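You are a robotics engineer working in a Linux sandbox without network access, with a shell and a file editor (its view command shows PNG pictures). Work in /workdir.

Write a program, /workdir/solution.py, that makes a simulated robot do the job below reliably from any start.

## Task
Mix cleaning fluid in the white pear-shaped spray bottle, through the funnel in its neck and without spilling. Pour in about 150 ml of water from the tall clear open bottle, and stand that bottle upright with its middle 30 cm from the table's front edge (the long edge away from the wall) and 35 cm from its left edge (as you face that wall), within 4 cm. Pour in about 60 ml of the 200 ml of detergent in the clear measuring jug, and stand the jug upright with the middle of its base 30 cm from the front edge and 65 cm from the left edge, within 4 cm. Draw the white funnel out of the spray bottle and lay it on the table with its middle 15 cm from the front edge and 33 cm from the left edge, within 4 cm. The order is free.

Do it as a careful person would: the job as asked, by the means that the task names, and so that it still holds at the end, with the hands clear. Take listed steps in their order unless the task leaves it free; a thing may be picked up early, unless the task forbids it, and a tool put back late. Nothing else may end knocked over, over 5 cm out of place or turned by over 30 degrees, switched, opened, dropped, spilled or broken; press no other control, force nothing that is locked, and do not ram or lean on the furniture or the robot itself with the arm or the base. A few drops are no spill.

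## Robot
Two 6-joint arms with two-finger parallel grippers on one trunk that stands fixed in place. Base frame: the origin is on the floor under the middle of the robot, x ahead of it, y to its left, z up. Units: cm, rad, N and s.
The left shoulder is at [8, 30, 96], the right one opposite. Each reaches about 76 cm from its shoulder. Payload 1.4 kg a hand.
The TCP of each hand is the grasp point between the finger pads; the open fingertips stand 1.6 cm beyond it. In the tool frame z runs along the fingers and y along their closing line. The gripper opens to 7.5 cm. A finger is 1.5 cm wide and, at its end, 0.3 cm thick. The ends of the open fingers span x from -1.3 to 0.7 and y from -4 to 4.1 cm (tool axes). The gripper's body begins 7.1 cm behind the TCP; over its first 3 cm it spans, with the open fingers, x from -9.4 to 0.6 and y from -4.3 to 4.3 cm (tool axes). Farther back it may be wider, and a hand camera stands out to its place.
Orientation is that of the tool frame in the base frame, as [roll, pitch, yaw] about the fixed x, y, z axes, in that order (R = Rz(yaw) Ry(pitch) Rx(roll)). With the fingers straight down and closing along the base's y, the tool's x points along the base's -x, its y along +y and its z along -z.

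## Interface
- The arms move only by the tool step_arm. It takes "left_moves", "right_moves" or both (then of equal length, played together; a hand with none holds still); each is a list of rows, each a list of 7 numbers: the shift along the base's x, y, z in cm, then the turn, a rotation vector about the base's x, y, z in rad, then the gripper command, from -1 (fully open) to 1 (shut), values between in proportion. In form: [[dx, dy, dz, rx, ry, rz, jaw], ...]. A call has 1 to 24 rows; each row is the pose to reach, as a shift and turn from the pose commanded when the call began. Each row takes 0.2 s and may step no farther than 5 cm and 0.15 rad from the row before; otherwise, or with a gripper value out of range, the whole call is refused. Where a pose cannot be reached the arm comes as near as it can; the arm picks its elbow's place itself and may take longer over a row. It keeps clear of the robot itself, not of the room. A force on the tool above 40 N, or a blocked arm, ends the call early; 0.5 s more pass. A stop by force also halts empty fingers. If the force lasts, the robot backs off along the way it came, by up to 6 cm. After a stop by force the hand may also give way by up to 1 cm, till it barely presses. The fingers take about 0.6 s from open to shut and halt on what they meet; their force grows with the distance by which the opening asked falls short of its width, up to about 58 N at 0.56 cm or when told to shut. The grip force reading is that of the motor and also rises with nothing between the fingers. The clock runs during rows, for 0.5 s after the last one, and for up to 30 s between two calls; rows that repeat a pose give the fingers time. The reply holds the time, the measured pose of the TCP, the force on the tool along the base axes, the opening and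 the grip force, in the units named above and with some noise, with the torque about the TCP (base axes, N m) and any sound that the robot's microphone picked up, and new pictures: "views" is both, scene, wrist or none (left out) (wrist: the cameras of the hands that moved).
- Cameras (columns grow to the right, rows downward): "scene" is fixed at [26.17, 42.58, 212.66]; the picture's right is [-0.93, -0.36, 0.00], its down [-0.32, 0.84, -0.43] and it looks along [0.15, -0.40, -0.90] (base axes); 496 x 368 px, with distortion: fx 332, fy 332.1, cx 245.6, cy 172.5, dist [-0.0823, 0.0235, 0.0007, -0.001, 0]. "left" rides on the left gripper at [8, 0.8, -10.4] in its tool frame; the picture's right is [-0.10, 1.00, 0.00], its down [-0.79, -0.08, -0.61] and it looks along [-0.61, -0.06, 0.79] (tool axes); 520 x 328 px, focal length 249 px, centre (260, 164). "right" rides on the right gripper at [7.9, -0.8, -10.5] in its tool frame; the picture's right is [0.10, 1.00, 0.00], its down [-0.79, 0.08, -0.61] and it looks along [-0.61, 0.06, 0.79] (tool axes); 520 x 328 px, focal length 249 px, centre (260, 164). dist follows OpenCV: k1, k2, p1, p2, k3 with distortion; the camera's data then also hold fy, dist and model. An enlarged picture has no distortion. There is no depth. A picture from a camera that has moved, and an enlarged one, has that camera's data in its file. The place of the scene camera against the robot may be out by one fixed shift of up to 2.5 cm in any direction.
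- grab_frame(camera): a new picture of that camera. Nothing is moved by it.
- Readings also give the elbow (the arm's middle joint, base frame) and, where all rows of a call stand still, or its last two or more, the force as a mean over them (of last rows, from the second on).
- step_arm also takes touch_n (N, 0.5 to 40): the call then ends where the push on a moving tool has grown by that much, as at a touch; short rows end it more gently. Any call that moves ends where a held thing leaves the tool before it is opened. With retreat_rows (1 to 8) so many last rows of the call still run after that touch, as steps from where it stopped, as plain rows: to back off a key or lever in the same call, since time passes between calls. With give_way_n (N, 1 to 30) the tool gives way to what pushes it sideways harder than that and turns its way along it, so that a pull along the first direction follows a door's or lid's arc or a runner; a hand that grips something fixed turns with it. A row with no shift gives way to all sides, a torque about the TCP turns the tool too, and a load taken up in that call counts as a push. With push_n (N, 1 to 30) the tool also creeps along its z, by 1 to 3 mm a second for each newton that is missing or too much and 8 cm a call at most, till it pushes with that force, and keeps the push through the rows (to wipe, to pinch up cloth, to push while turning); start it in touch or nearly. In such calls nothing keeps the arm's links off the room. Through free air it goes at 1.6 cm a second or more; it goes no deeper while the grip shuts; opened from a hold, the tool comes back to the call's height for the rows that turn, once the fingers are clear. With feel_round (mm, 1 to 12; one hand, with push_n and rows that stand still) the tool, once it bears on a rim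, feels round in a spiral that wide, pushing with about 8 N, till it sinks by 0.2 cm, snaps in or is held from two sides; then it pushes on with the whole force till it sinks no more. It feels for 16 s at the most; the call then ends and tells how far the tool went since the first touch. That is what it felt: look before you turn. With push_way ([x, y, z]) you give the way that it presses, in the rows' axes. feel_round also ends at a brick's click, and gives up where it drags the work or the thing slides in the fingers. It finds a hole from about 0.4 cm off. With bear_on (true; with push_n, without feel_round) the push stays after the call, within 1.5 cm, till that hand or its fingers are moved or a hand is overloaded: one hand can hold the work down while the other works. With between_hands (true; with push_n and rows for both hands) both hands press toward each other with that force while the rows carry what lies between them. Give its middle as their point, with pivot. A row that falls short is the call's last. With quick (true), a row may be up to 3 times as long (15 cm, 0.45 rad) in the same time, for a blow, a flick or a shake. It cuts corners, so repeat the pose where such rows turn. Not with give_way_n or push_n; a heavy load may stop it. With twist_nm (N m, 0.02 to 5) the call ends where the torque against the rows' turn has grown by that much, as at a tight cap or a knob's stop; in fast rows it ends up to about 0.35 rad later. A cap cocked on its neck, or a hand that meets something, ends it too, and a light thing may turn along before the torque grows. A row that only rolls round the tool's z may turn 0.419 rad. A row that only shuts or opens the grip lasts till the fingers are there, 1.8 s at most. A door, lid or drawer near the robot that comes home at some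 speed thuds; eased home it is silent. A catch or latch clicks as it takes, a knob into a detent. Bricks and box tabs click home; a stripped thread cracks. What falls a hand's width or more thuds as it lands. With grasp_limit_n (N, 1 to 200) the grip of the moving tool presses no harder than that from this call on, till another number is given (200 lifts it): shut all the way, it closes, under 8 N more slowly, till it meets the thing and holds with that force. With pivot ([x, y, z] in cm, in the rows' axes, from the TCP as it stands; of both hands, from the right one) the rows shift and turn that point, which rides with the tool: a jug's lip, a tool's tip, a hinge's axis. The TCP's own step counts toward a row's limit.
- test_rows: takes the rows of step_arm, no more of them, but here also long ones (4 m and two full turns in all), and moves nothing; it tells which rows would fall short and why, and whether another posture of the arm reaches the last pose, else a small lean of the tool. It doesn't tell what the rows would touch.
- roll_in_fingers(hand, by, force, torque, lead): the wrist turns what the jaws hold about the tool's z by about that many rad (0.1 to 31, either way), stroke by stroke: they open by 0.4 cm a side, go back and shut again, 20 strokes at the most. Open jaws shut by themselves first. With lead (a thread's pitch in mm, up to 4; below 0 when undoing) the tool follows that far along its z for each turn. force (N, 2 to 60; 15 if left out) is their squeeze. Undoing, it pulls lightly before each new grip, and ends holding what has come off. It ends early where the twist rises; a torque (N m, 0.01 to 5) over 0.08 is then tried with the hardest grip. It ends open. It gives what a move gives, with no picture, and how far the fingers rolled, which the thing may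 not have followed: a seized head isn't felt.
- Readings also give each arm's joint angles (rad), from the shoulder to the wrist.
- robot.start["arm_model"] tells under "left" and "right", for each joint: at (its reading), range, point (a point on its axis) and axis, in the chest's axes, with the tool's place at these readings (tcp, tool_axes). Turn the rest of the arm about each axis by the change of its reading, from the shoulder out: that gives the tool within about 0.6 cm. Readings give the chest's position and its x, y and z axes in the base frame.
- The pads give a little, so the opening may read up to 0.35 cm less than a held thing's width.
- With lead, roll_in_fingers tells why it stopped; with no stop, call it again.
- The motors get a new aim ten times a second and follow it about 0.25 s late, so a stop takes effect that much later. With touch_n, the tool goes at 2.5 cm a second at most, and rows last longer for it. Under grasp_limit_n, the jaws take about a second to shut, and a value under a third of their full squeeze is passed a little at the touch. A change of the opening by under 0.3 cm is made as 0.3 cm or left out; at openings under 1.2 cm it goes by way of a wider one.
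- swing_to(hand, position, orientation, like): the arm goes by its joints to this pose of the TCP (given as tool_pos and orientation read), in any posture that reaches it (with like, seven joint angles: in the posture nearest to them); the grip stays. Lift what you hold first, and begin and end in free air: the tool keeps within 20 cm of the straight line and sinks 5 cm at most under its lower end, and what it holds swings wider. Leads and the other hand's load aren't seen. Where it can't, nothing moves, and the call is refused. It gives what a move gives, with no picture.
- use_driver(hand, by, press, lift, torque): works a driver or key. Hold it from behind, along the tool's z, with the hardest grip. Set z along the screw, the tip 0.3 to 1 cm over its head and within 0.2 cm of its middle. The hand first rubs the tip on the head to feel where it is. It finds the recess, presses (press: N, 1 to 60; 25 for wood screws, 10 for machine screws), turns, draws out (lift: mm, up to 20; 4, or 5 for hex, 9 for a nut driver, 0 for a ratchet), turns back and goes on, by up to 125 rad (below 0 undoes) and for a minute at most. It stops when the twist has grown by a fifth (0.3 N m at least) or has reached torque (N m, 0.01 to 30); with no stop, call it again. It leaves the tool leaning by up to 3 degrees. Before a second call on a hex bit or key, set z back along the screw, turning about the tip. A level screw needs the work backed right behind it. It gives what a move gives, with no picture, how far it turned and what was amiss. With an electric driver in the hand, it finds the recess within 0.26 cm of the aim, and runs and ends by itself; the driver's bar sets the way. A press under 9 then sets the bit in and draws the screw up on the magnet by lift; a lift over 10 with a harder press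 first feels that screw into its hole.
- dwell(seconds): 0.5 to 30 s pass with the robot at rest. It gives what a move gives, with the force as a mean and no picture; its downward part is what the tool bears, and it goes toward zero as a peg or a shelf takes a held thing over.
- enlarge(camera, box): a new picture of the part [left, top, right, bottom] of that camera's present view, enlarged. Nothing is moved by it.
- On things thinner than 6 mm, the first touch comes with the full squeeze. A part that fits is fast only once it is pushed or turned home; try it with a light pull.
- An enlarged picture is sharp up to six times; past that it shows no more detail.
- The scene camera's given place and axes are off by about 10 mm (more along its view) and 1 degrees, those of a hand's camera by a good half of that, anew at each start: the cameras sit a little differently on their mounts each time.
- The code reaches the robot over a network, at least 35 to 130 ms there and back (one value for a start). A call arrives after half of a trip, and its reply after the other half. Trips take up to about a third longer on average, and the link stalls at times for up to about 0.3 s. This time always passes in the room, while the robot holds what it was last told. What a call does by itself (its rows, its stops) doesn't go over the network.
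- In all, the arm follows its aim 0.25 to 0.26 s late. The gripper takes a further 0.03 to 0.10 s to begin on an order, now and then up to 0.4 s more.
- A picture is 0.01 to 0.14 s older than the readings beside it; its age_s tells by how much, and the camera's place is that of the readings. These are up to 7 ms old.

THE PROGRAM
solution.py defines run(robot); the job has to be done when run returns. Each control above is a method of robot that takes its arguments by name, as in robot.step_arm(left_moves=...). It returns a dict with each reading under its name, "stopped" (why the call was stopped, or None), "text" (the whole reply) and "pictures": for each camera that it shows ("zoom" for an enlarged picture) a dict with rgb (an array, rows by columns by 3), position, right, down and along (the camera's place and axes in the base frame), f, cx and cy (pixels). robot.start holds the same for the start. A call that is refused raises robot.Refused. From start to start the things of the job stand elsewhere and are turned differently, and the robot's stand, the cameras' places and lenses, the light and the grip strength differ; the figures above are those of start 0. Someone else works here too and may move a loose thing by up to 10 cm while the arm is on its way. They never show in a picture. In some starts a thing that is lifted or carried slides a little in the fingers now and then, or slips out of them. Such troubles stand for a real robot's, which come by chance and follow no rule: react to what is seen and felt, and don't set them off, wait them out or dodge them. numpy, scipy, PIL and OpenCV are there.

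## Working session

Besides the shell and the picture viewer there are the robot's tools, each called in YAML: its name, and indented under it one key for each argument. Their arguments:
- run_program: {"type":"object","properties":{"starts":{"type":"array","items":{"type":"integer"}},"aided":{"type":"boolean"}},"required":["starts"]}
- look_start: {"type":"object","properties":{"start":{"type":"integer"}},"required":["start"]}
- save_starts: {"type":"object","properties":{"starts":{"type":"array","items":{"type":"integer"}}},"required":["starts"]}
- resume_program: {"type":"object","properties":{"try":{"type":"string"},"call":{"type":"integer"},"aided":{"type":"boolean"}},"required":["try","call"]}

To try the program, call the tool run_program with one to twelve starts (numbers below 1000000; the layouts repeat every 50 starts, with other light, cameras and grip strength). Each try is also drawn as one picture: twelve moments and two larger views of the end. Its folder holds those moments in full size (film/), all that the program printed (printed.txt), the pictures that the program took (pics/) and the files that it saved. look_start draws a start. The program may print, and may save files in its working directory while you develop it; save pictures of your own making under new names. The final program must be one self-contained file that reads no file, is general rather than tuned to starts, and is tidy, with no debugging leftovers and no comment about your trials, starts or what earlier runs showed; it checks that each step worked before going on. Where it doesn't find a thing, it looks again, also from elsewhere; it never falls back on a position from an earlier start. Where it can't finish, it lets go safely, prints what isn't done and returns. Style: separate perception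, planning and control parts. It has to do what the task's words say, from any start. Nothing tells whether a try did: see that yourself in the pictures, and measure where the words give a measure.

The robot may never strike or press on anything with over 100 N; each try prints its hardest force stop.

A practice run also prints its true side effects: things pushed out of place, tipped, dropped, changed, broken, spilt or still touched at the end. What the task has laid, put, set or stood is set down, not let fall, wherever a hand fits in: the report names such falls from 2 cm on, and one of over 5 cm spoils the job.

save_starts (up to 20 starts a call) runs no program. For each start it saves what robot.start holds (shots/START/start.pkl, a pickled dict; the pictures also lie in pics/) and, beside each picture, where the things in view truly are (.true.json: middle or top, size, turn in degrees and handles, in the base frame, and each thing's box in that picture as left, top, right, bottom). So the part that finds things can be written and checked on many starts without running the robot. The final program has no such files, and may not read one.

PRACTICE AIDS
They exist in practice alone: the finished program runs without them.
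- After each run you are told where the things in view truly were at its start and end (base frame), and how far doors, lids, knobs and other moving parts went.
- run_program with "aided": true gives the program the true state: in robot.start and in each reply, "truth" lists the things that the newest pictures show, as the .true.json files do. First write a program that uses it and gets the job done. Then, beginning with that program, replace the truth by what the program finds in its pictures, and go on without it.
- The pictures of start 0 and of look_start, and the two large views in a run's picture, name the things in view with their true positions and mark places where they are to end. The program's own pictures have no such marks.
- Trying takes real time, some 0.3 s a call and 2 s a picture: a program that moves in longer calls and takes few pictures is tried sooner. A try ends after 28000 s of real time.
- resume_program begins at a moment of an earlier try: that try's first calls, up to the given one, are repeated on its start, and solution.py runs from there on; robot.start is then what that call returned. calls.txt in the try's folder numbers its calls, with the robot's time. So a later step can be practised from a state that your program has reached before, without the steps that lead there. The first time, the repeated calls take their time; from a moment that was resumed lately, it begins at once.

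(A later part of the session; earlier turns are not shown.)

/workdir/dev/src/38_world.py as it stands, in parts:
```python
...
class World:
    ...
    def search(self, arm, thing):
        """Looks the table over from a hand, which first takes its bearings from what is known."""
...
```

View /workdir/dev/m.png

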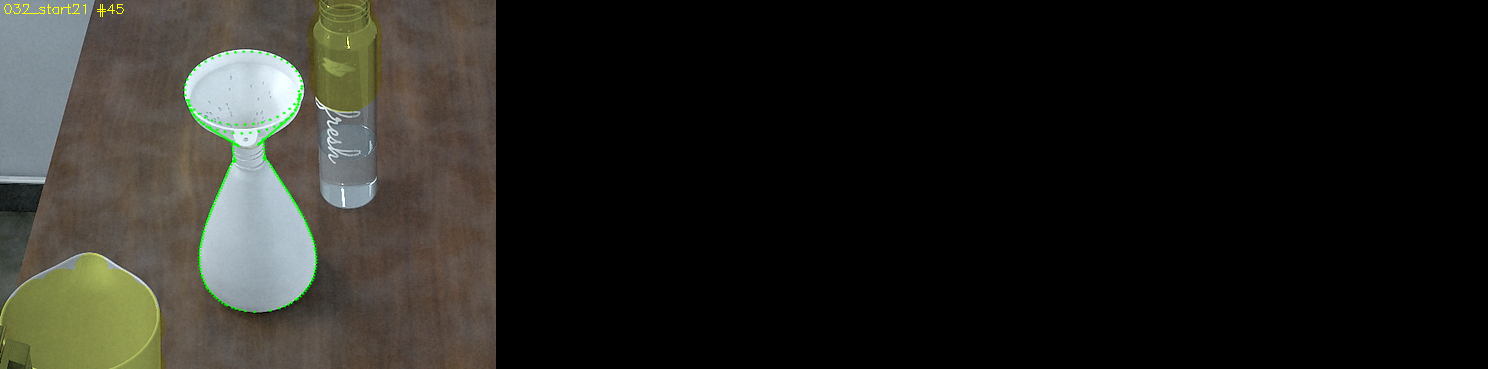

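```bash
cd /workdir; grep "shut\|TRUESLIDE W \[ *[4-9]" runs/032_start28/debug.txt | cut -c1-60 | tr '\n' '|'; cat > dev/t_dose.py <<'E'
import re,glob,numpy as np,sys
for f in sorted(glob.glob('runs/%s_start*/debug.txt'%sys.argv[1])):
    out=[];v=None;prev=0
    for l in open(f):
        m=re.search(r'GAUGE (\w)',l)
        if m: v=m[1]
        m=re.search(r'DOSE fill ([\d.]+)',l)
        if m and v==sys.argv[2]: out.append('F%.0f'%float(m[1]))
        m=re.search(r'DOSE aimed ([\d.]+) (?:tilt )?([\d.]+).* poured ([-\d.]+) lag ([-\d.]+)',l)
        if m and v==sys.argv[2]: out.append('%.0f(%s%.1f)'%(float(m[3]),'%+.1f '%(float(m[2])-float(m[1])) if v=='W' else '',float(m[4])))
    print(f[5:16].strip('/'),*out)
E
echo; python dev/t_dose.py "0[23][289]" W | grep -v ^022; python dev/t_dose.py "0[23][289]" J | grep -v ^022
```

```text
 33.2 shut left W 5.61 [ 54.7  13.6 103.7] az-19 pitch11 off|168.8 shut left W 5.58 [ 54.8  13.6 104. ] az-19 pitch10 off|263.4 shut right J 0.59 [ 50.6 -24.1 105.2] az-32 pitch35 of|301.5 shut right J 0.97 [ 44.  -39.3 101. ] az-19 pitch19 of|420.7 shut left W 5.56 [ 55.2  12.9 103.6] az-19 pitch11 off|520.4 shut left W 5.56 [ 56.5  12.6 103.7] az-19 pitch11 off|528.2   TRUESLIDE W [ 5.6 -0.2 -0.4] 5.53 5.53 tilt 1.6/2 er|571.1 shut left W 5.63 [ 59.6   9.6 103.7] az-35 pitch10 off|649.9 shut left W 5.58 [ 59.5   9.6 103.7] az-34 pitch11 off|732.7 shut left W 5.59 [ 59.5   9.6 103.6] az-34 pitch11 off|
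028_start13 F267 34(+0.2 0.4) 104(+0.0 0.4) 142(-0.1 -0.1)
028_start17 F262 30(+0.0 0.5) 115(+0.5 0.2) 151(-0.1 -0.1)
028_start18 F262 29(+0.0 0.5) 107(+0.0 -0.0) 141(+0.1 -0.3)
028_start19 F261 19(-0.2 0.8) 101(+0.0 0.2) 138(-0.1 -0.1) 138(-0.2 0.3) 159(+0.1 -0.1)
028_start20 F271 26(+0.0 0.7) 95(-0.2 0.6) 143(+0.6 0.6)
028_start21 F265 35(+0.2 0.4) 114(+0.2 0.1) 153(-0.3 -0.4)
028_start22 F261 7(-0.3 1.3) 66(-0.1 1.1) 132(+0.1 0.7) 153(+0.0 0.5)
028_start23 F260 31(-0.1 0.3) 94(-0.3 0.3) 153(+0.5 -0.3)
029_start21 F265 72(+0.1 -1.6) 136(+0.4 -1.8) 148(-0.1 -1.9)
029_start22 F261 F239 F238 F201 62(-0.2 0.4) 100(+0.0 0.3) 135(+0.0 0.1) 138(-0.3 0.3) 154(-0.2 -0.1)
029_start24 F262 31(+0.0 0.3) 90(-0.4 0.5) 126(+0.2 0.8) 161(+0.7 0.8)
029_start25 F264 28(+0.3 0.8) 104(-0.2 0.3) 144(+0.5 0.3)
029_start26 F261 18(-0.1 0.9) 93(-0.3 0.4) 141(+0.3 0.2) 146(-0.2 0.2)
029_start27 F256 54(+0.3 -0.3) 112(-0.2 -0.3) 147(+0.1 -0.7)
029_start28 F260
029_start29
029_start30 F261 43(+0.3 0.0) 84(+0.2 1.6) 141(+0.7 1.5)
029_start31 F268 6(+0.1 1.8) F200 115(+0.3 -1.4) 158(+0.5 -1.5)
029_start32 F257 64(+0.5 -0.6) 110(-0.4 -0.6) 141(-0.1 -1.0) 150(-0.1 -1.0)
029_start33 F249 43(+0.5 0.3) 112(+0.1 0.4) 146(+0.0 0.3)
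032_start21 F265 56(+0.2 -0.7) 123(+0.4 -0.6) 147(-0.2 -0.7)
032_start28 F280 18(+0.2 1.2) F252 F247 F237
032_start29 F260 62(+0.2 -0.9) 112(-0.5 -1.0) 134(-0.1 -0.9) 136(-0.4 -0.8) 140(+0.0 -0.3) 140(-0.2 -0.1) 140(+0.2 0.4) 140(+0.0 0.8) 150(+0.1 0.9)
032_start33 F258 40(+0.0 0.0) 98(+0.0 0.5) 126(+0.4 1.2) 166(+0.5 0.7)
032_start34 F269 55(-0.4 -1.2) 107(-0.3 -1.0) 116(+0.0 0.0) 142(+0.3 0.5)
032_start35 F267 31(+0.1 0.4) 102(-0.1 0.3) 137(+0.1 0.3) 152(-0.1 0.0)
028_start13 F203 19(-1.0) 42(-1.9) 48(-1.0) 58(-0.9)
028_start17 F200 8(0.6) 29(0.2) 43(0.6) 53(1.0) 60(0.9)
028_start18 F202 14(-1.1) 33(-1.0) 50(-0.8) 58(-0.4)
028_start19 F210 3(1.0) 21(0.9) 38(1.4) 62(-0.2)
028_start20 F205 9(0.4) 26(0.8) 50(-0.1) 55(0.1) 57(0.4)
028_start21 F208 F157 62(-2.0)
028_start22 F209 16(-0.5) 40(-1.1) 52(-1.0) 58(-0.7)
028_start23 F195 17(-0.8) 33(-0.4) 49(-0.1) 57(0.0)
029_start21 F197 F203 16(-1.7) 34(-1.7) 49(-1.3) 58(-1.1)
029_start22 F205 15(-0.4) 32(-0.4) 49(-0.2) 56(0.4) 60(0.2)
029_start24 F201 9(0.6) 18(2.1) 42(1.1) 51(1.6) 58(1.8)
029_start25 F204 12(0.0) 30(-0.0) 50(-0.3) 57(0.1)
029_start26 F206 21(-1.5) 37(-1.1) 49(-0.6) 58(-0.6)
029_start27 F199 32(-3.6) 47(-3.0) 58(-2.9)
029_start28 F217 14(-0.3) 37(-1.2) 55(-1.8) 54(-1.0) 56(-0.3) 58(-0.0)
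029_start29
029_start30 F214 32(-3.5) 49(-3.3) 55(-2.5) 62(-3.0)
029_start31 F210 14(-0.4) 31(-0.2) 47(0.2) 56(0.7) 59(0.8)
029_start32 F203 16(-0.7) 34(-0.6) 49(-0.2) 59(-0.3)
029_start33 F199 16(-0.7) 22(1.5) 44(0.7) 53(0.9) 68(-0.7)
032_start21 F202 F166 44(-0.8) 50(-0.0) 57(0.3)
032_start28 F206 9(0.6) 20(1.7) 39(1.6) 51(1.8) 58(2.0)
032_start29 F200 24(-2.0) 37(-1.2) 52(-1.2) 59(-1.2)
032_start33 F199 19(-1.2) 38(-1.3) 36(1.3) 59(-0.1)
032_start34 F206 16(-0.7) 28(0.4) 48(-0.0) 58(0.1)
032_start35 F230 28(-2.8) 49(-3.2) 56(-2.7) 60(-2.8)
```

```bash
cd /workdir && wc -l dev/src/* && cat dev/src/60_control.py
```

```text
   130 dev/src/10_geometry.py
    85 dev/src/20_shapes.py
   179 dev/src/25_things.py
   101 dev/src/27_robot.py
   181 dev/src/30_vision.py
    37 dev/src/32_gauge.py
    89 dev/src/34_scene.py
    58 dev/src/36_handcam.py
   209 dev/src/38_world.py
   357 dev/src/50_planning.py
    66 dev/src/55_dose.py
   236 dev/src/60_control.py
   287 dev/src/70_handling.py
   138 dev/src/80_job.py
  2153 total
# ----------------------------------------------------------------------------------------------
# Control: one arm
# ----------------------------------------------------------------------------------------------


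class Link:
    """Passes calls on to the robot and keeps its newest readings, since a hand at rest still creeps."""

    def __init__(self, robot):
        self.robot = robot
        self.start, self.readings = robot.start, dict(robot.start)

    def call(self, control, **arguments):
        try:
            reply = getattr(self.robot, control)(**arguments)
        except self.robot.Refused as refusal:
            raise Trouble(f"the robot refused {control}: {refusal}") from None
        self.readings.update(reply)
        return reply


class Arm:
    """One arm. Its joints are soft, so every command leads its goal by what the load will pull it down."""

    ROW_SHIFT, ROW_TURN, ROW_WEIGHT = 3.2, 0.11, 0.9    # the most that one row changes at full pace
    ROWS = 23
    MOST_TRIM = np.array([2.0] * 3 + [0.07] * 3)

    def __init__(self, link, side):
        self.link, self.side = link, side
        self.camera = HandCamera(link, side)
        self.bias = np.zeros(6)                 # shift and turn of the hand, from its reading to its place
        self.sighted_at = None                  # the reading at which the bias was last found
        self.held = self.grip = None            # the thing in the fingers, and how it was taken
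        self.hold = None                        # the tool's pose in that thing's frame
        self.lost = None                        # the thing that has just slipped out of them
        self.load = np.zeros(4)                 # centre of gravity in the tool's frame, and weight
        self.trim = np.zeros(6)                 # what is added to the commands against friction
        self.friction = 1.0                     # how far it has been seen to trail, beyond its droop
        self.by_joints = False                  # whether this load is carried by swings instead of rows
        self.kept_back = []                     # commands that go out with the next ones
        self.jaw = -1.0
        self.goal = self.sent = self.reading    # what the arm should read, and what it was told for that

    @property
    def reading(self):
        return reading_pose(self.link.readings, self.side)

    @property
    def opening(self):
        return self.link.readings[self.side + "_gripper_width"]

    @property
    def firm(self):
        """Whether the fingers have the held thing by the part that they took."""
        return bool(self.held) and self.opening > self.grip.widths[0]

    def to_place(self, readings):
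        return nudge(self.bias, readings[..., :3, 3]) @ readings

    def to_reading(self, poses):
        return nudge(-self.bias, poses[..., :3, 3]) @ poses

    @property
    def pose(self):
        """Where the tool is."""
        return self.to_place(self.reading)

    @property
    def aim(self):
        """Where the tool is meant to be."""
        return self.to_place(self.goal)

    @property
    def eye(self):
        """Where the hand's camera is."""
        return self.pose @ self.camera.mount

    @property
    def held_place(self):
        return self.pose @ inverse(self.hold)

    def balls(self, pose=None):
        pose = self.pose if pose is None else pose
        links = arm_balls(self.side, joints_for(self.side, self.to_reading(pose))[0]) + np.r_[self.bias[:2], 0, 0]
        return np.r_[place_balls(pose, hand_balls(self.opening)), links]

    def _lead(self, readings, loads):
        """The commands for these goals, kept just inside of what the joints can do."""
        joints, _ = joints_for(self.side, nudge(self.trim, readings[..., :3, 3]) @ readings)
        joints = np.clip(joints - sag(self.side, joints, loads), *(JOINT_RANGES + [0.015, -0.015]).T)
        joints[..., 2] = np.maximum(joints[..., 2], ELBOW_KINK + 0.2)
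        return skeleton(self.side, joints)[2]

    def _send(self, commands, **options):
        """Splits the commands into rows and calls that the robot accepts."""
        commands, self.kept_back = [self.sent, *self.kept_back, *commands], []
        poses = [pose for start, end in zip(commands, commands[1:]) for pose in between(start, end, 4.8, 0.14)]
        while poses:
            count = 3 if self.by_joints else self.ROWS
            part, poses = poses[:count], poses[count:]
            if not self.by_joints:
                self._step(part, **options)
            if self.by_joints:
                self._swing(part[-1])

    def _step(self, commands, **options):
        """Sends rows. Under a heavy load, a last one takes back the part of the lead that friction holds anyway.

        An arm with much play may count as blocked by its droop alone. If nothing is in its way, it goes on by swings.
        """
        end, (joints, _), firm = commands[-1], joints_for(self.side, commands[-1]), self.firm
        sinks = np.linalg.norm(droop(self.side, joints, self.load))
        slack = min(sinks + self.friction - MOST_LEAD, 2.0)
        commands = commands + [skeleton(self.side, joints + slack * SINKING)[2]] * bool(slack > 0)
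        rows = [[*map(float, difference(command, self.sent)), float(self.jaw)] for command in commands]
        reply = self.link.call("step_arm", **{self.side + "_moves": rows}, **options)
        self.sent = commands[-1]
        stop = reply.get("stopped") or "out of reach" * ("out of reach" in reply["text"])
        if sinks > 1.5 and "blocked" in stop and self._hangs_free(end, sinks + 4):
            self.by_joints, stop = True, ""
        elif sinks > 2.5 and not stop:
            self.friction = np.clip(moved(end, self.reading) - sinks, self.friction, 1.7)
        self._check(stop, firm)

    def _swing(self, command):
        """A short swing. The robot is not known to tell a blocked one, so it is checked here."""
        firm = self.firm
        stop = self._swing_to(command).get("stopped")
        self._check(stop or "something is in its way" * (not self._hangs_free(command, 3)), firm)

    def _swing_to(self, command):
        reply = self.link.call("swing_to", hand=self.side, position=command[:3, 3].tolist(),
                               orientation=Rotation.from_matrix(command[:3, :3]).as_euler("xyz").tolist(),
                               like=self.link.readings[self.side + "_joint angles"])
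        self.sent = command
        return reply

    def _hangs_free(self, command, lower):
        """Whether nothing pushes on the tool, and it is where its load takes it from the command, or this much lower."""
        miss = (self.reading - command)[:3, 3] - droop(self.side, joints_for(self.side, command)[0], self.load)
        push = np.linalg.norm(self.link.readings[self.side + "_ft_force"])
        return push < 15 and np.hypot(*miss[:2]) < 2.5 and -lower < miss[2] < 2.5

    def _check(self, stop, was_firm):
        """Ends what is being done if the arm has stopped or the held thing has slipped."""
        thing = self.held
        if thing and self.opening < 0.7 * self.grip.widths[0]:
            self.lost, self.held, self.load, self.by_joints = thing, None, np.zeros(4), False
        if stop:
            self._stay()
        if thing is not self.held or was_firm and not self.firm:
            raise Trouble(f"the {thing.name} slipped in the {self.side} hand")
        if stop:
            raise Trouble(f"the {self.side} arm stopped: {stop}")

    def _stay(self):
        """Rows count from the commanded pose, which a stop leaves unknown; this sets it anew where the hand is."""
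        self.goal, self.sent, self.trim = self.reading, self.reading, np.zeros(6)
        with suppress(Trouble):
            self._swing_to(self._lead(self.goal, self.load))

    def move(self, poses, pace=1.0, loads=None, trimmed=False, pause=0):
        """Goes straight through these poses, easing in and out, while the load changes to those given.

        With a pause of some rows, the move is kept back, so that the next one follows it without delay.
        """
        self.trim = self.trim * trimmed
        knots = np.concatenate([[self.goal], self.to_reading(np.reshape(poses, (-1, 4, 4)))])
        loads = np.r_[[self.load], np.broadcast_to(self.load if loads is None else loads, (len(knots) - 1, 4))]
        steps = np.array([difference(end, start) for start, end in zip(knots, knots[1:])])
        efforts = np.max([np.linalg.norm(steps[:, :3], axis=1) / self.ROW_SHIFT,
                          np.linalg.norm(steps[:, 3:], axis=1) / self.ROW_TURN,
                          np.abs(np.diff(loads[:, 3])) / self.ROW_WEIGHT], 0)
        times = np.r_[0, np.cumsum(efforts / pace + 1e-3)]
        calls = int(np.ceil(times[-1] / (self.ROWS - 2)))
        count = min(int(np.ceil(times[-1] / calls)) + 2, self.ROWS)
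        speeds = np.tile(np.minimum(np.minimum(np.arange(count), np.arange(count)[::-1]) + 1, 3), calls)
        moments = np.minimum(np.cumsum(speeds) / speeds.sum(), 1) * times[-1]
        for part in moments.reshape(calls, count):
            values = np.stack([np.interp(part, times, column) for column in np.c_[knots[:, :3, 3], loads].T], -1)
            goals = make_pose(values[:, :3], Slerp(times, Rotation.from_matrix(knots[:, :3, :3]))(part).as_rotvec())
            if joints_for(self.side, goals)[1].min() < -0.12:
                raise Trouble(f"the {self.side} arm does not reach that far")
            self.goal, self.load = goals[-1], values[-1, 3:]
            self.kept_back += list(self._lead(goals, values[:, 3:]))
            if not pause:
                self._send([])
        self.kept_back += self.kept_back[-1:] * pause

    def settle(self, within=0.25):
        """Makes up for what friction has left between the tool and its goal."""
        for _ in range(3):
            miss = difference(self.goal, self.reading)
            if np.linalg.norm(miss[:3]) + 5 * np.linalg.norm(miss[3:]) < within:
                return
            if np.linalg.norm(miss[:3]) > 3.5:
                raise Trouble(f"something holds the {self.side} hand back")
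            self.trim = np.clip(self.trim + miss, -self.MOST_TRIM, self.MOST_TRIM)
            self._send(between(self.sent, self._lead(self.goal, self.load)))

    def wait(self, seconds):
        self.link.call("dwell", seconds=seconds)

    def set_opening(self, opening):
        """The fingers take this opening during the next move."""
        self.jaw = 1 - 2 * opening / FULL_OPENING

    def shut(self, thing, grip, place):
        self.set_opening(0)
        self._send([self.sent] * 3, grasp_limit_n=grip.force)
        if not grip.widths[0] < self.opening < grip.widths[1]:
            raise Trouble(f"the fingers missed the {thing.name}")
        self.held, self.grip, self.hold = thing, grip, inverse(place) @ self.pose

    def note_slide(self, place):
        """Takes from a seen pose of the held thing as much as can come from its sliding between the pads."""
        change = difference(inverse(self.pose) @ place @ self.hold, np.eye(4)) * [1, 0, 1, 0, 1, 0]
        change[4] *= abs(change[4]) > 5 * DEG
        self.hold = self.hold @ inverse(make_pose(change[:3], change[3:]))

    def let_go(self, opening):
        self.held = None
        self.set_opening(opening)
        with suppress(Trouble):
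            self._send([self.sent] * 2)
        if self.opening < opening - 0.8:
            self._send([self.sent] * 2)

    def burden(self, volume=0.0, tilt=0.0):
        """The load that the held thing makes."""
        return place_balls(inverse(self.hold), self.held.load(volume, tilt)[None])[0]

    def present_grip(self):
        """The grip, put right for how the thing lies in the fingers now."""
        return self.grip._replace(way=self.hold @ inverse(self.grip.way[-1]) @ self.grip.way)
```

```bash
cd /workdir && cat dev/src/70_handling.py
```

```text
# ----------------------------------------------------------------------------------------------
# Control: taking, leaving and pouring
# ----------------------------------------------------------------------------------------------

MOST_SLIDE = 1.8    # a vessel that has slid farther is put down and taken anew


class Hands:
    """What the two arms do among the things on the table."""

    def __init__(self, link):
        self.arms = [Arm(link, side) for side in SIDES]
        self.world = World(link, self.arms)

    def other(self, arm):
        return self.arms[arm is self.arms[0]]

    def get_ready(self):
        """Brings the hands out of the scene camera's view and finds where their cameras sit."""
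        for arm in self.arms:
            start = arm.aim[:3, 3]
            arm.move([tool_pose(start + 3 * UP, bearing(start - shoulder_of(arm.side)), 60 * DEG), rest_pose(arm.side)])
            for swivel in (-15, 15, 0):
                if arm.camera.calibrate():
                    break
                arm.move(rest_pose(arm.side) @ turn(x=swivel * DEG))
            else:
                raise Trouble(f"the {arm.side} camera does not see its fingers")

    def travel(self, arm, goal):
        space = Space(self.world, arm, arm.opening, arm.held, arm.hold)
        arm.move(space.route(arm.aim, goal), 0.6 if arm.held else 1.0)

    def park(self, arm):
        rest = arm.to_place(rest_pose(arm.side))
        if moved(arm.aim, rest) > 1:
            self.travel(arm, rest)

    def locate(self, thing):
        """Makes sure where a thing is: where it was, else anywhere on the table, else as seen from a hand."""
        world = self.world
        if thing in world.places and world.refresh(thing):
            return
        for arm in self.arms:
            self.park(arm)
        if thing in world.places and world.refresh(thing) or not world.survey([thing]):
            return
        for arm in [each for each in self.arms if not each.held]:
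            arm.set_opening(FULL_OPENING)
            self.travel(arm, lookout_pose(arm.side, world.table))
            found = world.search(arm, thing)
            self.park(arm)
            if found:
                return
        raise Trouble(f"the {thing.name} was not found")

    def take(self, thing, choice, stand=None):
        """Takes the thing as chosen and returns where it was. If it sits in a stand, the two are seen as one."""
        world, arm, grip, stand = self.world, choice.arm, choice.grip, stand or thing
        seat = inverse(world.places[stand]) @ choice.place
        self.park(self.other(arm))
        arm.set_opening(grip.opening)
        self.travel(arm, choice.place @ grip.way[0])
        self._home_in(arm, stand, seat @ grip.way[0], 0.8)
        trail = [arm.goal]
        try:
            arm.move(shift(z=np.array([0.8, 0])) @ world.places[stand] @ seat @ grip.way[1], 0.7, trimmed=True)
            arm.settle()
            self._home_in(arm, stand, seat @ grip.way[1], 0.4)
            place = world.places[stand] @ seat
            trail.insert(0, arm.goal)
            arm.move(place @ grip.way[1:], 0.4, trimmed=True)
            arm.settle()
            world.check_still()
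            arm.shut(thing, grip, place)
        except Trouble:
            arm.let_go(grip.opening)
            arm.move(arm.to_place(np.array(trail)), 0.4)
            raise
        del world.places[stand]
        return place

    def _home_in(self, arm, thing, pose, within):
        """Looks at the thing and puts the hand right, till it has this pose in the thing's frame."""
        for _ in range(3):
            if self.world.sight(arm, thing) < within:
                return
            arm.move(self.world.places[thing] @ pose, 0.7, trimmed=True)
            arm.settle()

    def check_hold(self, arm):
        """Looks how the funnel has turned in the fingers; feels whether the bottle has slid down to its neck."""
        if arm.held is FUNNEL:
            with suppress(Trouble):
                self.world.sight_held(arm)
        if arm.held is BOTTLE and not arm.firm:
            self.check_drop(arm, BOTTLE_NECK - arm.hold[2, 3])

    def check_drop(self, arm, drop):
        """Gives up a thing that has slid this far down. If the table all but bears it, it is stood right there."""
        thing = arm.held
        if drop > MOST_SLIDE:
            arm.note_slide(arm.held_place @ shift(z=-drop))
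            if arm.held_place[2, 3] < TABLE_HEIGHT + 2.5 or not arm.firm:
                upright = standing([0, 0, bearing(arm.held_place[:3, 0])])
                self.set_down(arm, shift(*(arm.aim - upright @ arm.hold)[:2, 3]) @ upright)
            raise Trouble(f"the {thing.name} slid in the fingers")

    def lift(self, arm, volume=0.0):
        arm.move(shift(z=np.array([0.3, LIFT])) @ arm.aim, 0.6, arm.burden(volume))
        if arm.held is not FUNNEL:
            self.check_drop(arm, self.world.find_drop(arm))

    def draw_out(self, arm, seated, lean):
        """Draws the funnel up through the neck, by its stem's place, as it may have tilted in the fingers."""
        self.check_hold(arm)
        self.world.places[BARE_SPRAYER] = seated @ shift(z=-FUNNEL_SEAT)
        astray = (apply(arm.held_place, 1.5 * UP) - apply(seated, 1.5 * UP)) * [1, 1, 0]
        arm.move(make_pose(-np.clip(astray, -2, 2)) @ draw_poses(seated, arm, lean) @ inverse(seated) @ arm.pose,
                 0.3, arm.burden())
        arm.settle(0.8)

    def set_down(self, arm, place):
        """Lowers the held thing till the table bears it, lets go and draws the fingers back."""
        arm.by_joints = False
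        arm.move(shift(z=np.array([-0.4, -0.3])) @ place @ arm.hold, 0.3, [arm.load, arm.load * [1, 1, 1, 0]], True)
        for _ in range(3):
            early = (arm.reading - arm.goal)[2, 3]
            if -1.2 < early < 1.5:
                break
            arm.note_slide(shift(z=-early) @ arm.held_place)
            arm.move(shift(z=-0.3) @ place @ arm.hold, 0.3)
        away = place @ arm.present_grip().way[1]
        self.world.places[arm.held] = place
        arm.let_go(arm.grip.opening)
        arm.move(away, 0.4)

    def leave(self, arm, place):
        """Carries the held thing to this place and sets it down."""
        self.travel(arm, shift(z=LIFT) @ place @ arm.hold)
        self.check_hold(arm)
        self.world.check_still()
        arm.move(shift(z=1.5) @ place @ arm.hold, 0.4)
        early = (arm.reading - arm.goal)[2, 3]
        if early > 2.2:
            arm.note_slide(shift(z=-early) @ arm.held_place)
        else:
            arm.settle(0.5)
        self.set_down(arm, place)

    def back_off(self, arm):
        """Draws the fingers back from a thing that has slipped out; a vessel is reckoned to stand under them."""
        thing, arm.lost = arm.lost, None
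        if isinstance(thing, Vessel):
            self.world.places[thing] = standing([*arm.held_place[:2, 3], bearing(arm.held_place[:3, 0])])
        if thing:
            arm.move(arm.aim @ inverse(arm.grip.way[-1]) @ arm.grip.way[1], 0.4)

    def put(self, arm, goal, limit=2 * TOO_RISKY):
        self.check_hold(arm)
        place, cost = plan_put(self.world, arm, arm.held, arm.present_grip(), goal)
        if not cost < limit:
            raise Trouble(f"there is no room to put the {arm.held.name} down")
        self.leave(arm, place)


class Pour:
    """Tips the vessel in one hand over the funnel, a part of the dose at a time, while the other hand watches."""

    FLOW_TIME = 6.0

    def __init__(self, hands, arm, dose):
        self.hands, self.world, self.dose = hands, hands.world, dose
        self.arm, self.watcher, self.vessel = arm, hands.other(arm), arm.held
        self.stance = None
        self.tilt = 0.0
        self.seen = None    # the vessel's pose as the watcher last saw it

    def run(self):
        hands, world, arm, dose = self.hands, self.world, self.arm, self.dose
        hands.park(self.watcher)
        world.check_still()
        self.stance, cost = plan_pour(world, arm, self.vessel, arm.present_grip(), dose.kept)
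        if not cost < 2 * TOO_RISKY:
            raise Trouble(f"there is no room to pour from the {self.vessel.name}")
        hands.travel(arm, self._hand_at(0.0))
        hands.travel(self.watcher, plan_watch(world, self.watcher, arm, self.stance, dose.volume, dose.kept))
        bias = arm.bias
        try:
            self._pour_dose()
        finally:
            if arm.firm:
                self._tip(0.0, 0.6)
            arm.bias = bias
        hands.park(self.watcher)

    def _pour_dose(self):
        dose = self.dose
        dose.begin()
        self.world.sight(self.watcher, SPRAYER, enlarged=True)
        self._raise()
        self._line_up()
        dose.note_level(self._measure(dose.volume, 0.3 * dose.amount))
        for _ in range(12):
            if dose.done:
                return
            dose.note_pour(self._trickle())
            self._look()
            dose.note_level(self._measure(dose.volume, 0.25 * dose.amount))
        raise Trouble(f"too little runs out of the {self.vessel.name}")

    def _hand_at(self, tilts):
        return pour_poses(self.world.places[SPRAYER], self.vessel, self.stance, tilts) @ self.arm.hold

    def _tip(self, tilt, pace, **options):
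        """Tips the vessel to this tilt, allowing for the weight that runs out."""
        tilts = np.linspace(self.tilt, tilt, 10)
        loads = [self.arm.burden(self.dose.left_at(max(each, self.tilt)), each) for each in tilts]
        self.arm.move(self._hand_at(tilts), pace, loads, **options)
        self.tilt = tilt

    def _raise(self):
        """Tips the upright vessel to where it is watched, unless it has slid down in the fingers."""
        drop = 0.0
        with suppress(Trouble):
            seen, changed = self.world.watch(self.watcher, self.arm, 2 * DEG, 3.0)
            drop = changed * (self.arm.held_place - seen)[2, 3]
        self.hands.check_drop(self.arm, drop)
        self._tip(WATCH_TILT, 0.6)

    def _line_up(self):
        """Finds how the vessel stands to the funnel. What is amiss is laid to the arm, unless it is a long slide."""
        arm = self.arm
        self.world.check_seen(self.watcher, SPRAYER)
        self.seen, _ = self.world.watch(self.watcher, arm, (3 if self.vessel is JUG else 1.2) * DEG)
        slide = (inverse(arm.held_place) @ self.seen)[2, 3]
        if slide < -MOST_SLIDE:
            arm.note_slide(arm.held_place @ shift(z=slide))
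            raise Trouble(f"the {self.vessel.name} slid in the fingers")
        arm.bias = difference(self.seen @ arm.hold, arm.reading)

    def _look(self):
        """Checks that the funnel is where it was, and that the vessel lies in the fingers as it did."""
        arm = self.arm
        self.world.check_seen(self.watcher, SPRAYER)
        self.seen, changed = self.world.watch(self.watcher, arm, 1.5 * DEG)
        along, _, deep = (inverse(arm.pose) @ self.seen @ arm.hold)[:3, 3]
        if changed and np.hypot(along, deep / 2) > (1.0 if self.vessel is JUG else 0.65):
            arm.note_slide(self.seen)
            raise Trouble(f"the {self.vessel.name} slid in the fingers")

    def _measure(self, expected, doubt):
        """The detergent shows to the watcher; water only to a camera that looks up at its surface from near by."""
        if self.vessel is JUG:
            return self.world.gauge(self.watcher, JUG, self.seen, expected, doubt)
        self._tip(0.0, 0.6)
        volume = self._measure_water(expected, doubt)
        self._raise()
        self._look()
        return volume

    def _measure_water(self, expected, doubt):
        for pose in plan_gauges(self.world, self.arm, self._hand_at(0.0), expected):
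            self.arm.move(pose, 0.5)
            self.arm.wait(1.0)
            self.arm.camera.look(self.arm.opening)
            with suppress(Trouble):
                return self.world.gauge(self.arm, BOTTLE, self.arm.held_place, expected, doubt)
        raise Trouble(f"the level in the {self.vessel.name} does not show")

    def _trickle(self):
        """Lets the next part of the dose run out; returns the tilt at which it did."""
        arm, aim = self.arm, self.dose.next_tilt
        try:
            self._tip(min(self.dose.brink - 5 * DEG, aim - 10 * DEG), 0.5)
            arm.settle()
            if self.dose.in_dips:
                self._tip(aim, 0.3, trimmed=True, pause=3)
                return aim
            self._tip(aim - 1.5 * DEG, 0.15, trimmed=True)
            self._tip(self.tilt + np.clip(aim - tilt_of(arm.held_place), 0, 3 * DEG), 0.12, trimmed=True)
            arm.wait(self.FLOW_TIME)
            return tilt_of(arm.held_place)
        finally:
            if arm.held:
                self.tilt = tilt_of(arm.aim @ inverse(arm.hold))
                self._tip(WATCH_TILT, 0.5, trimmed=True)
```

```bash
cd /workdir && cat dev/src/80_job.py dev/src/55_dose.py
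```

```text
# ----------------------------------------------------------------------------------------------
# The job
# ----------------------------------------------------------------------------------------------

GOALS = {BOTTLE: (30, 35), JUG: (30, 65), FUNNEL: (15, 33)}     # from the table's front and left edges
NEAR_ENOUGH = 3.2
TRIES = 9


class Job:
    """The steps in their order, each tried again from what is seen until it has worked."""

    def __init__(self, robot):
        self.hands = Hands(Link(robot))
        self.world = self.hands.world
        self.doses = {BOTTLE: Dose(BOTTLE, "water", 150), JUG: Dose(JUG, "detergent", 60)}
        self.origins = {}       # where each thing was last taken from
        self.placed = set()     # the things that were seen at their goals

    def goal(self, thing):
        front, left = GOALS[thing]
        return apply(self.world.table, (front, -left, 0))

    def undone(self):
        return ([f"pouring the {dose.name}" for dose in self.doses.values() if not dose.done]
                + [f"putting the {thing.name} in its place" for thing in GOALS if thing not in self.placed])

    def due(self):
        """The things that there is something to do with now."""
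        vessels = [vessel for vessel, dose in self.doses.items() if not dose.done or vessel not in self.placed]
        poured = all(dose.done for dose in self.doses.values())
        return vessels + [FUNNEL] * (poured and FUNNEL not in self.placed)

    def carry_out(self):
        self.hands.get_ready()
        for thing in self.world.survey([SPRAYER, JUG, BOTTLE]):
            self.hands.locate(thing)
        failures = dict.fromkeys(GOALS, 0)
        while self.due():
            thing = min(self.due(), key=lambda each: failures[each] // 2)
            if failures[thing] >= TRIES or any(arm.held for arm in self.hands.arms):
                raise Trouble(f"the {thing.name} could not be dealt with")
            try:
                self.serve(thing)
            except Trouble as trouble:
                print(f"Trying again, as {trouble}.")
                failures[thing] += 1
                self.free_hands()
            if not self.due():
                self.free_hands()
                for each in GOALS:
                    self.check_place(each)

    def serve(self, thing):
        """Does what is left to do with one thing."""
        to_pour = thing in self.doses and not self.doses[thing].done
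        if not to_pour and thing in self.world.places and self.check_place(thing):
            return
        self.placed.discard(thing)
        arm = self.fetch_funnel() if thing is FUNNEL else self.fetch_vessel(thing)
        if to_pour:
            despite_moves(lambda: Pour(self.hands, arm, self.doses[thing]).run())
        despite_moves(lambda: self.hands.put(arm, self.goal(thing)))
        self.hands.park(arm)
        if not self.check_place(thing):
            raise Trouble(f"the {thing.name} is off its place")

    def check_place(self, thing):
        self.placed.discard(thing)
        self.hands.locate(thing)
        middle = apply(self.world.places[thing], FUNNEL_MIDDLE if thing is FUNNEL else thing.middle)
        if np.linalg.norm((middle - self.goal(thing))[:2]) < NEAR_ENOUGH:
            self.placed.add(thing)
        return thing in self.placed

    def fetch_vessel(self, vessel):
        """Lifts the vessel with a grip fit for pouring, after turning it where that is needed; returns the arm."""
        hands, dose = self.hands, self.doses[vessel]
        for _ in range(4):
            hands.locate(vessel)
            choice = plan_vessel(self.world, vessel, None if dose.done else dose.kept, self.goal(vessel))
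            self.origins[vessel] = hands.take(vessel, choice)[:3, 3]
            hands.lift(choice.arm, dose.volume)
            if choice.target is None:
                return choice.arm
            hands.leave(choice.arm, choice.target)
        raise Trouble(f"the {vessel.name} does not come round")

    def fetch_funnel(self):
        """Draws the funnel out of the spray bottle, or lifts it from the table; returns the arm."""
        hands, world = self.hands, self.world
        if SPRAYER not in world.places and world.refresh(SPRAYER, world.places[BARE_SPRAYER]):
            del world.places[BARE_SPRAYER]
        if SPRAYER in world.places:
            hands.locate(SPRAYER)
            choice = cheapest(draw_choices(world, self.goal(FUNNEL)), "draw the funnel")
            hands.draw_out(choice.arm, hands.take(FUNNEL, choice, SPRAYER), choice.target)
        else:
            hands.locate(FUNNEL)
            choice = cheapest(pick_up_choices(world, self.goal(FUNNEL)), "pick the funnel up")
            self.origins[FUNNEL] = apply(hands.take(FUNNEL, choice), FUNNEL_MIDDLE)
            hands.lift(choice.arm)
        return choice.arm

    def free_hands(self):
        """Puts down what a hand holds, at its goal, where it came from or wherever there is room; parks the arms."""
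        for arm in sorted(self.hands.arms, key=lambda each: each.held is not None):
            if arm.held:
                spares = apply(self.world.table, lattice([12, 22], np.arange(-15, -90, -15), [0]))
                spots = [self.origins.get(arm.held, self.goal(arm.held)), self.goal(arm.held), *spares]
                for limit, spot in product((TOO_RISKY, np.inf), spots):
                    if arm.held:
                        with suppress(Trouble):
                            self.hands.put(arm, spot, limit)
            with suppress(Trouble):
                self.hands.back_off(arm)
            with suppress(Trouble):
                self.hands.park(arm)


def despite_moves(step):
    """Does a step, and does it anew when a thing is found to have moved."""
    for _ in range(3):
        with suppress(Moved):
            return step()
    return step()


def run(robot):
    job = Job(robot)
    try:
        job.carry_out()
    except Trouble as trouble:
        print(f"Giving up, as {trouble}.")
        job.free_hands()
    for dose in job.doses.values():
        print(f"Poured about {dose.poured:.0f} ml of {dose.name}.")
    print("Not done: " + ", ".join(job.undone()) + "." if job.undone() else "All done.")
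class Dose:
    """How much is to be poured from a vessel, and how far to tip it for the next part of that.

    A small dose is poured in dips: so briefly that only a share of what stands over the lip runs out.
    """

    def __init__(self, vessel, name, amount):
        self.vessel, self.name, self.amount = vessel, name, amount
        self.in_dips = amount < 100
        self.share = 0.36 if self.in_dips else 1.0
        self.volume = vessel.usual_fill     # what the vessel holds now
        self.fill = None                    # what it was first seen to hold
        self.lag = 0.0                      # how much farther it has to be tipped than its shape says
        self.flowed = False
        self.last_pour = None               # the tilt of a pour that is not yet measured, and the volume before it

    @property
    def poured(self):
        return 0.0 if self.fill is None else self.fill - self.volume

    @property
    def kept(self):
        """What is to stay in the vessel."""
        return self.volume + self.poured - self.amount

    @property
    def done(self):
        return self.poured > 0.94 * self.amount

    @property
    def brink(self):
        """The tilt at which it begins to run."""
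        return self._tilt_for(self.volume, 0) + self.lag

    @property
    def next_tilt(self):
        missing = self.amount - self.poured
        part = missing * (0.4 if not self.flowed else 0.65 if missing > 0.25 * self.amount else 0.9)
        return self._tilt_for(self.volume, min(part, 18 if self.in_dips else 70)) + self.lag

    def _tilt_for(self, volume, part):
        """The tilt at which, by the vessel's shape, a pour takes this part from this volume."""
        return self.vessel.tilt_keeping(volume - part / self.share)

    def left_at(self, tilt):
        """What is reckoned to be left after a pour at this tilt."""
        return self.volume - self.share * max(self.volume - self.vessel.capacity(max(tilt - self.lag, 0)), 0)

    def begin(self):
        """Forgets what was learnt with another grip or stance."""
        self.lag, self.flowed, self.last_pour = -1 * DEG, False, None

    def note_pour(self, tilt):
        self.last_pour, self.volume = (tilt, self.volume), self.left_at(tilt)

    def note_level(self, volume):
        """Takes a measured volume, and learns from it how the last pour went."""
        if self.last_pour:
            tilt, before = self.last_pour
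            lag, ran = tilt - self._tilt_for(before, max(before - volume, 0)), before - volume > 0.05 * self.amount
            if abs(lag) > 7 * DEG or volume > before + 0.25 * self.amount:
                raise Trouble(f"the level in the {self.vessel.name} does not go with how far it was tipped")
            self.lag, self.flowed = lag if ran else max(lag, self.lag), self.flowed or ran
        self.volume, self.last_pour = volume, None
        if self.fill is None:
            self.fill = volume
```

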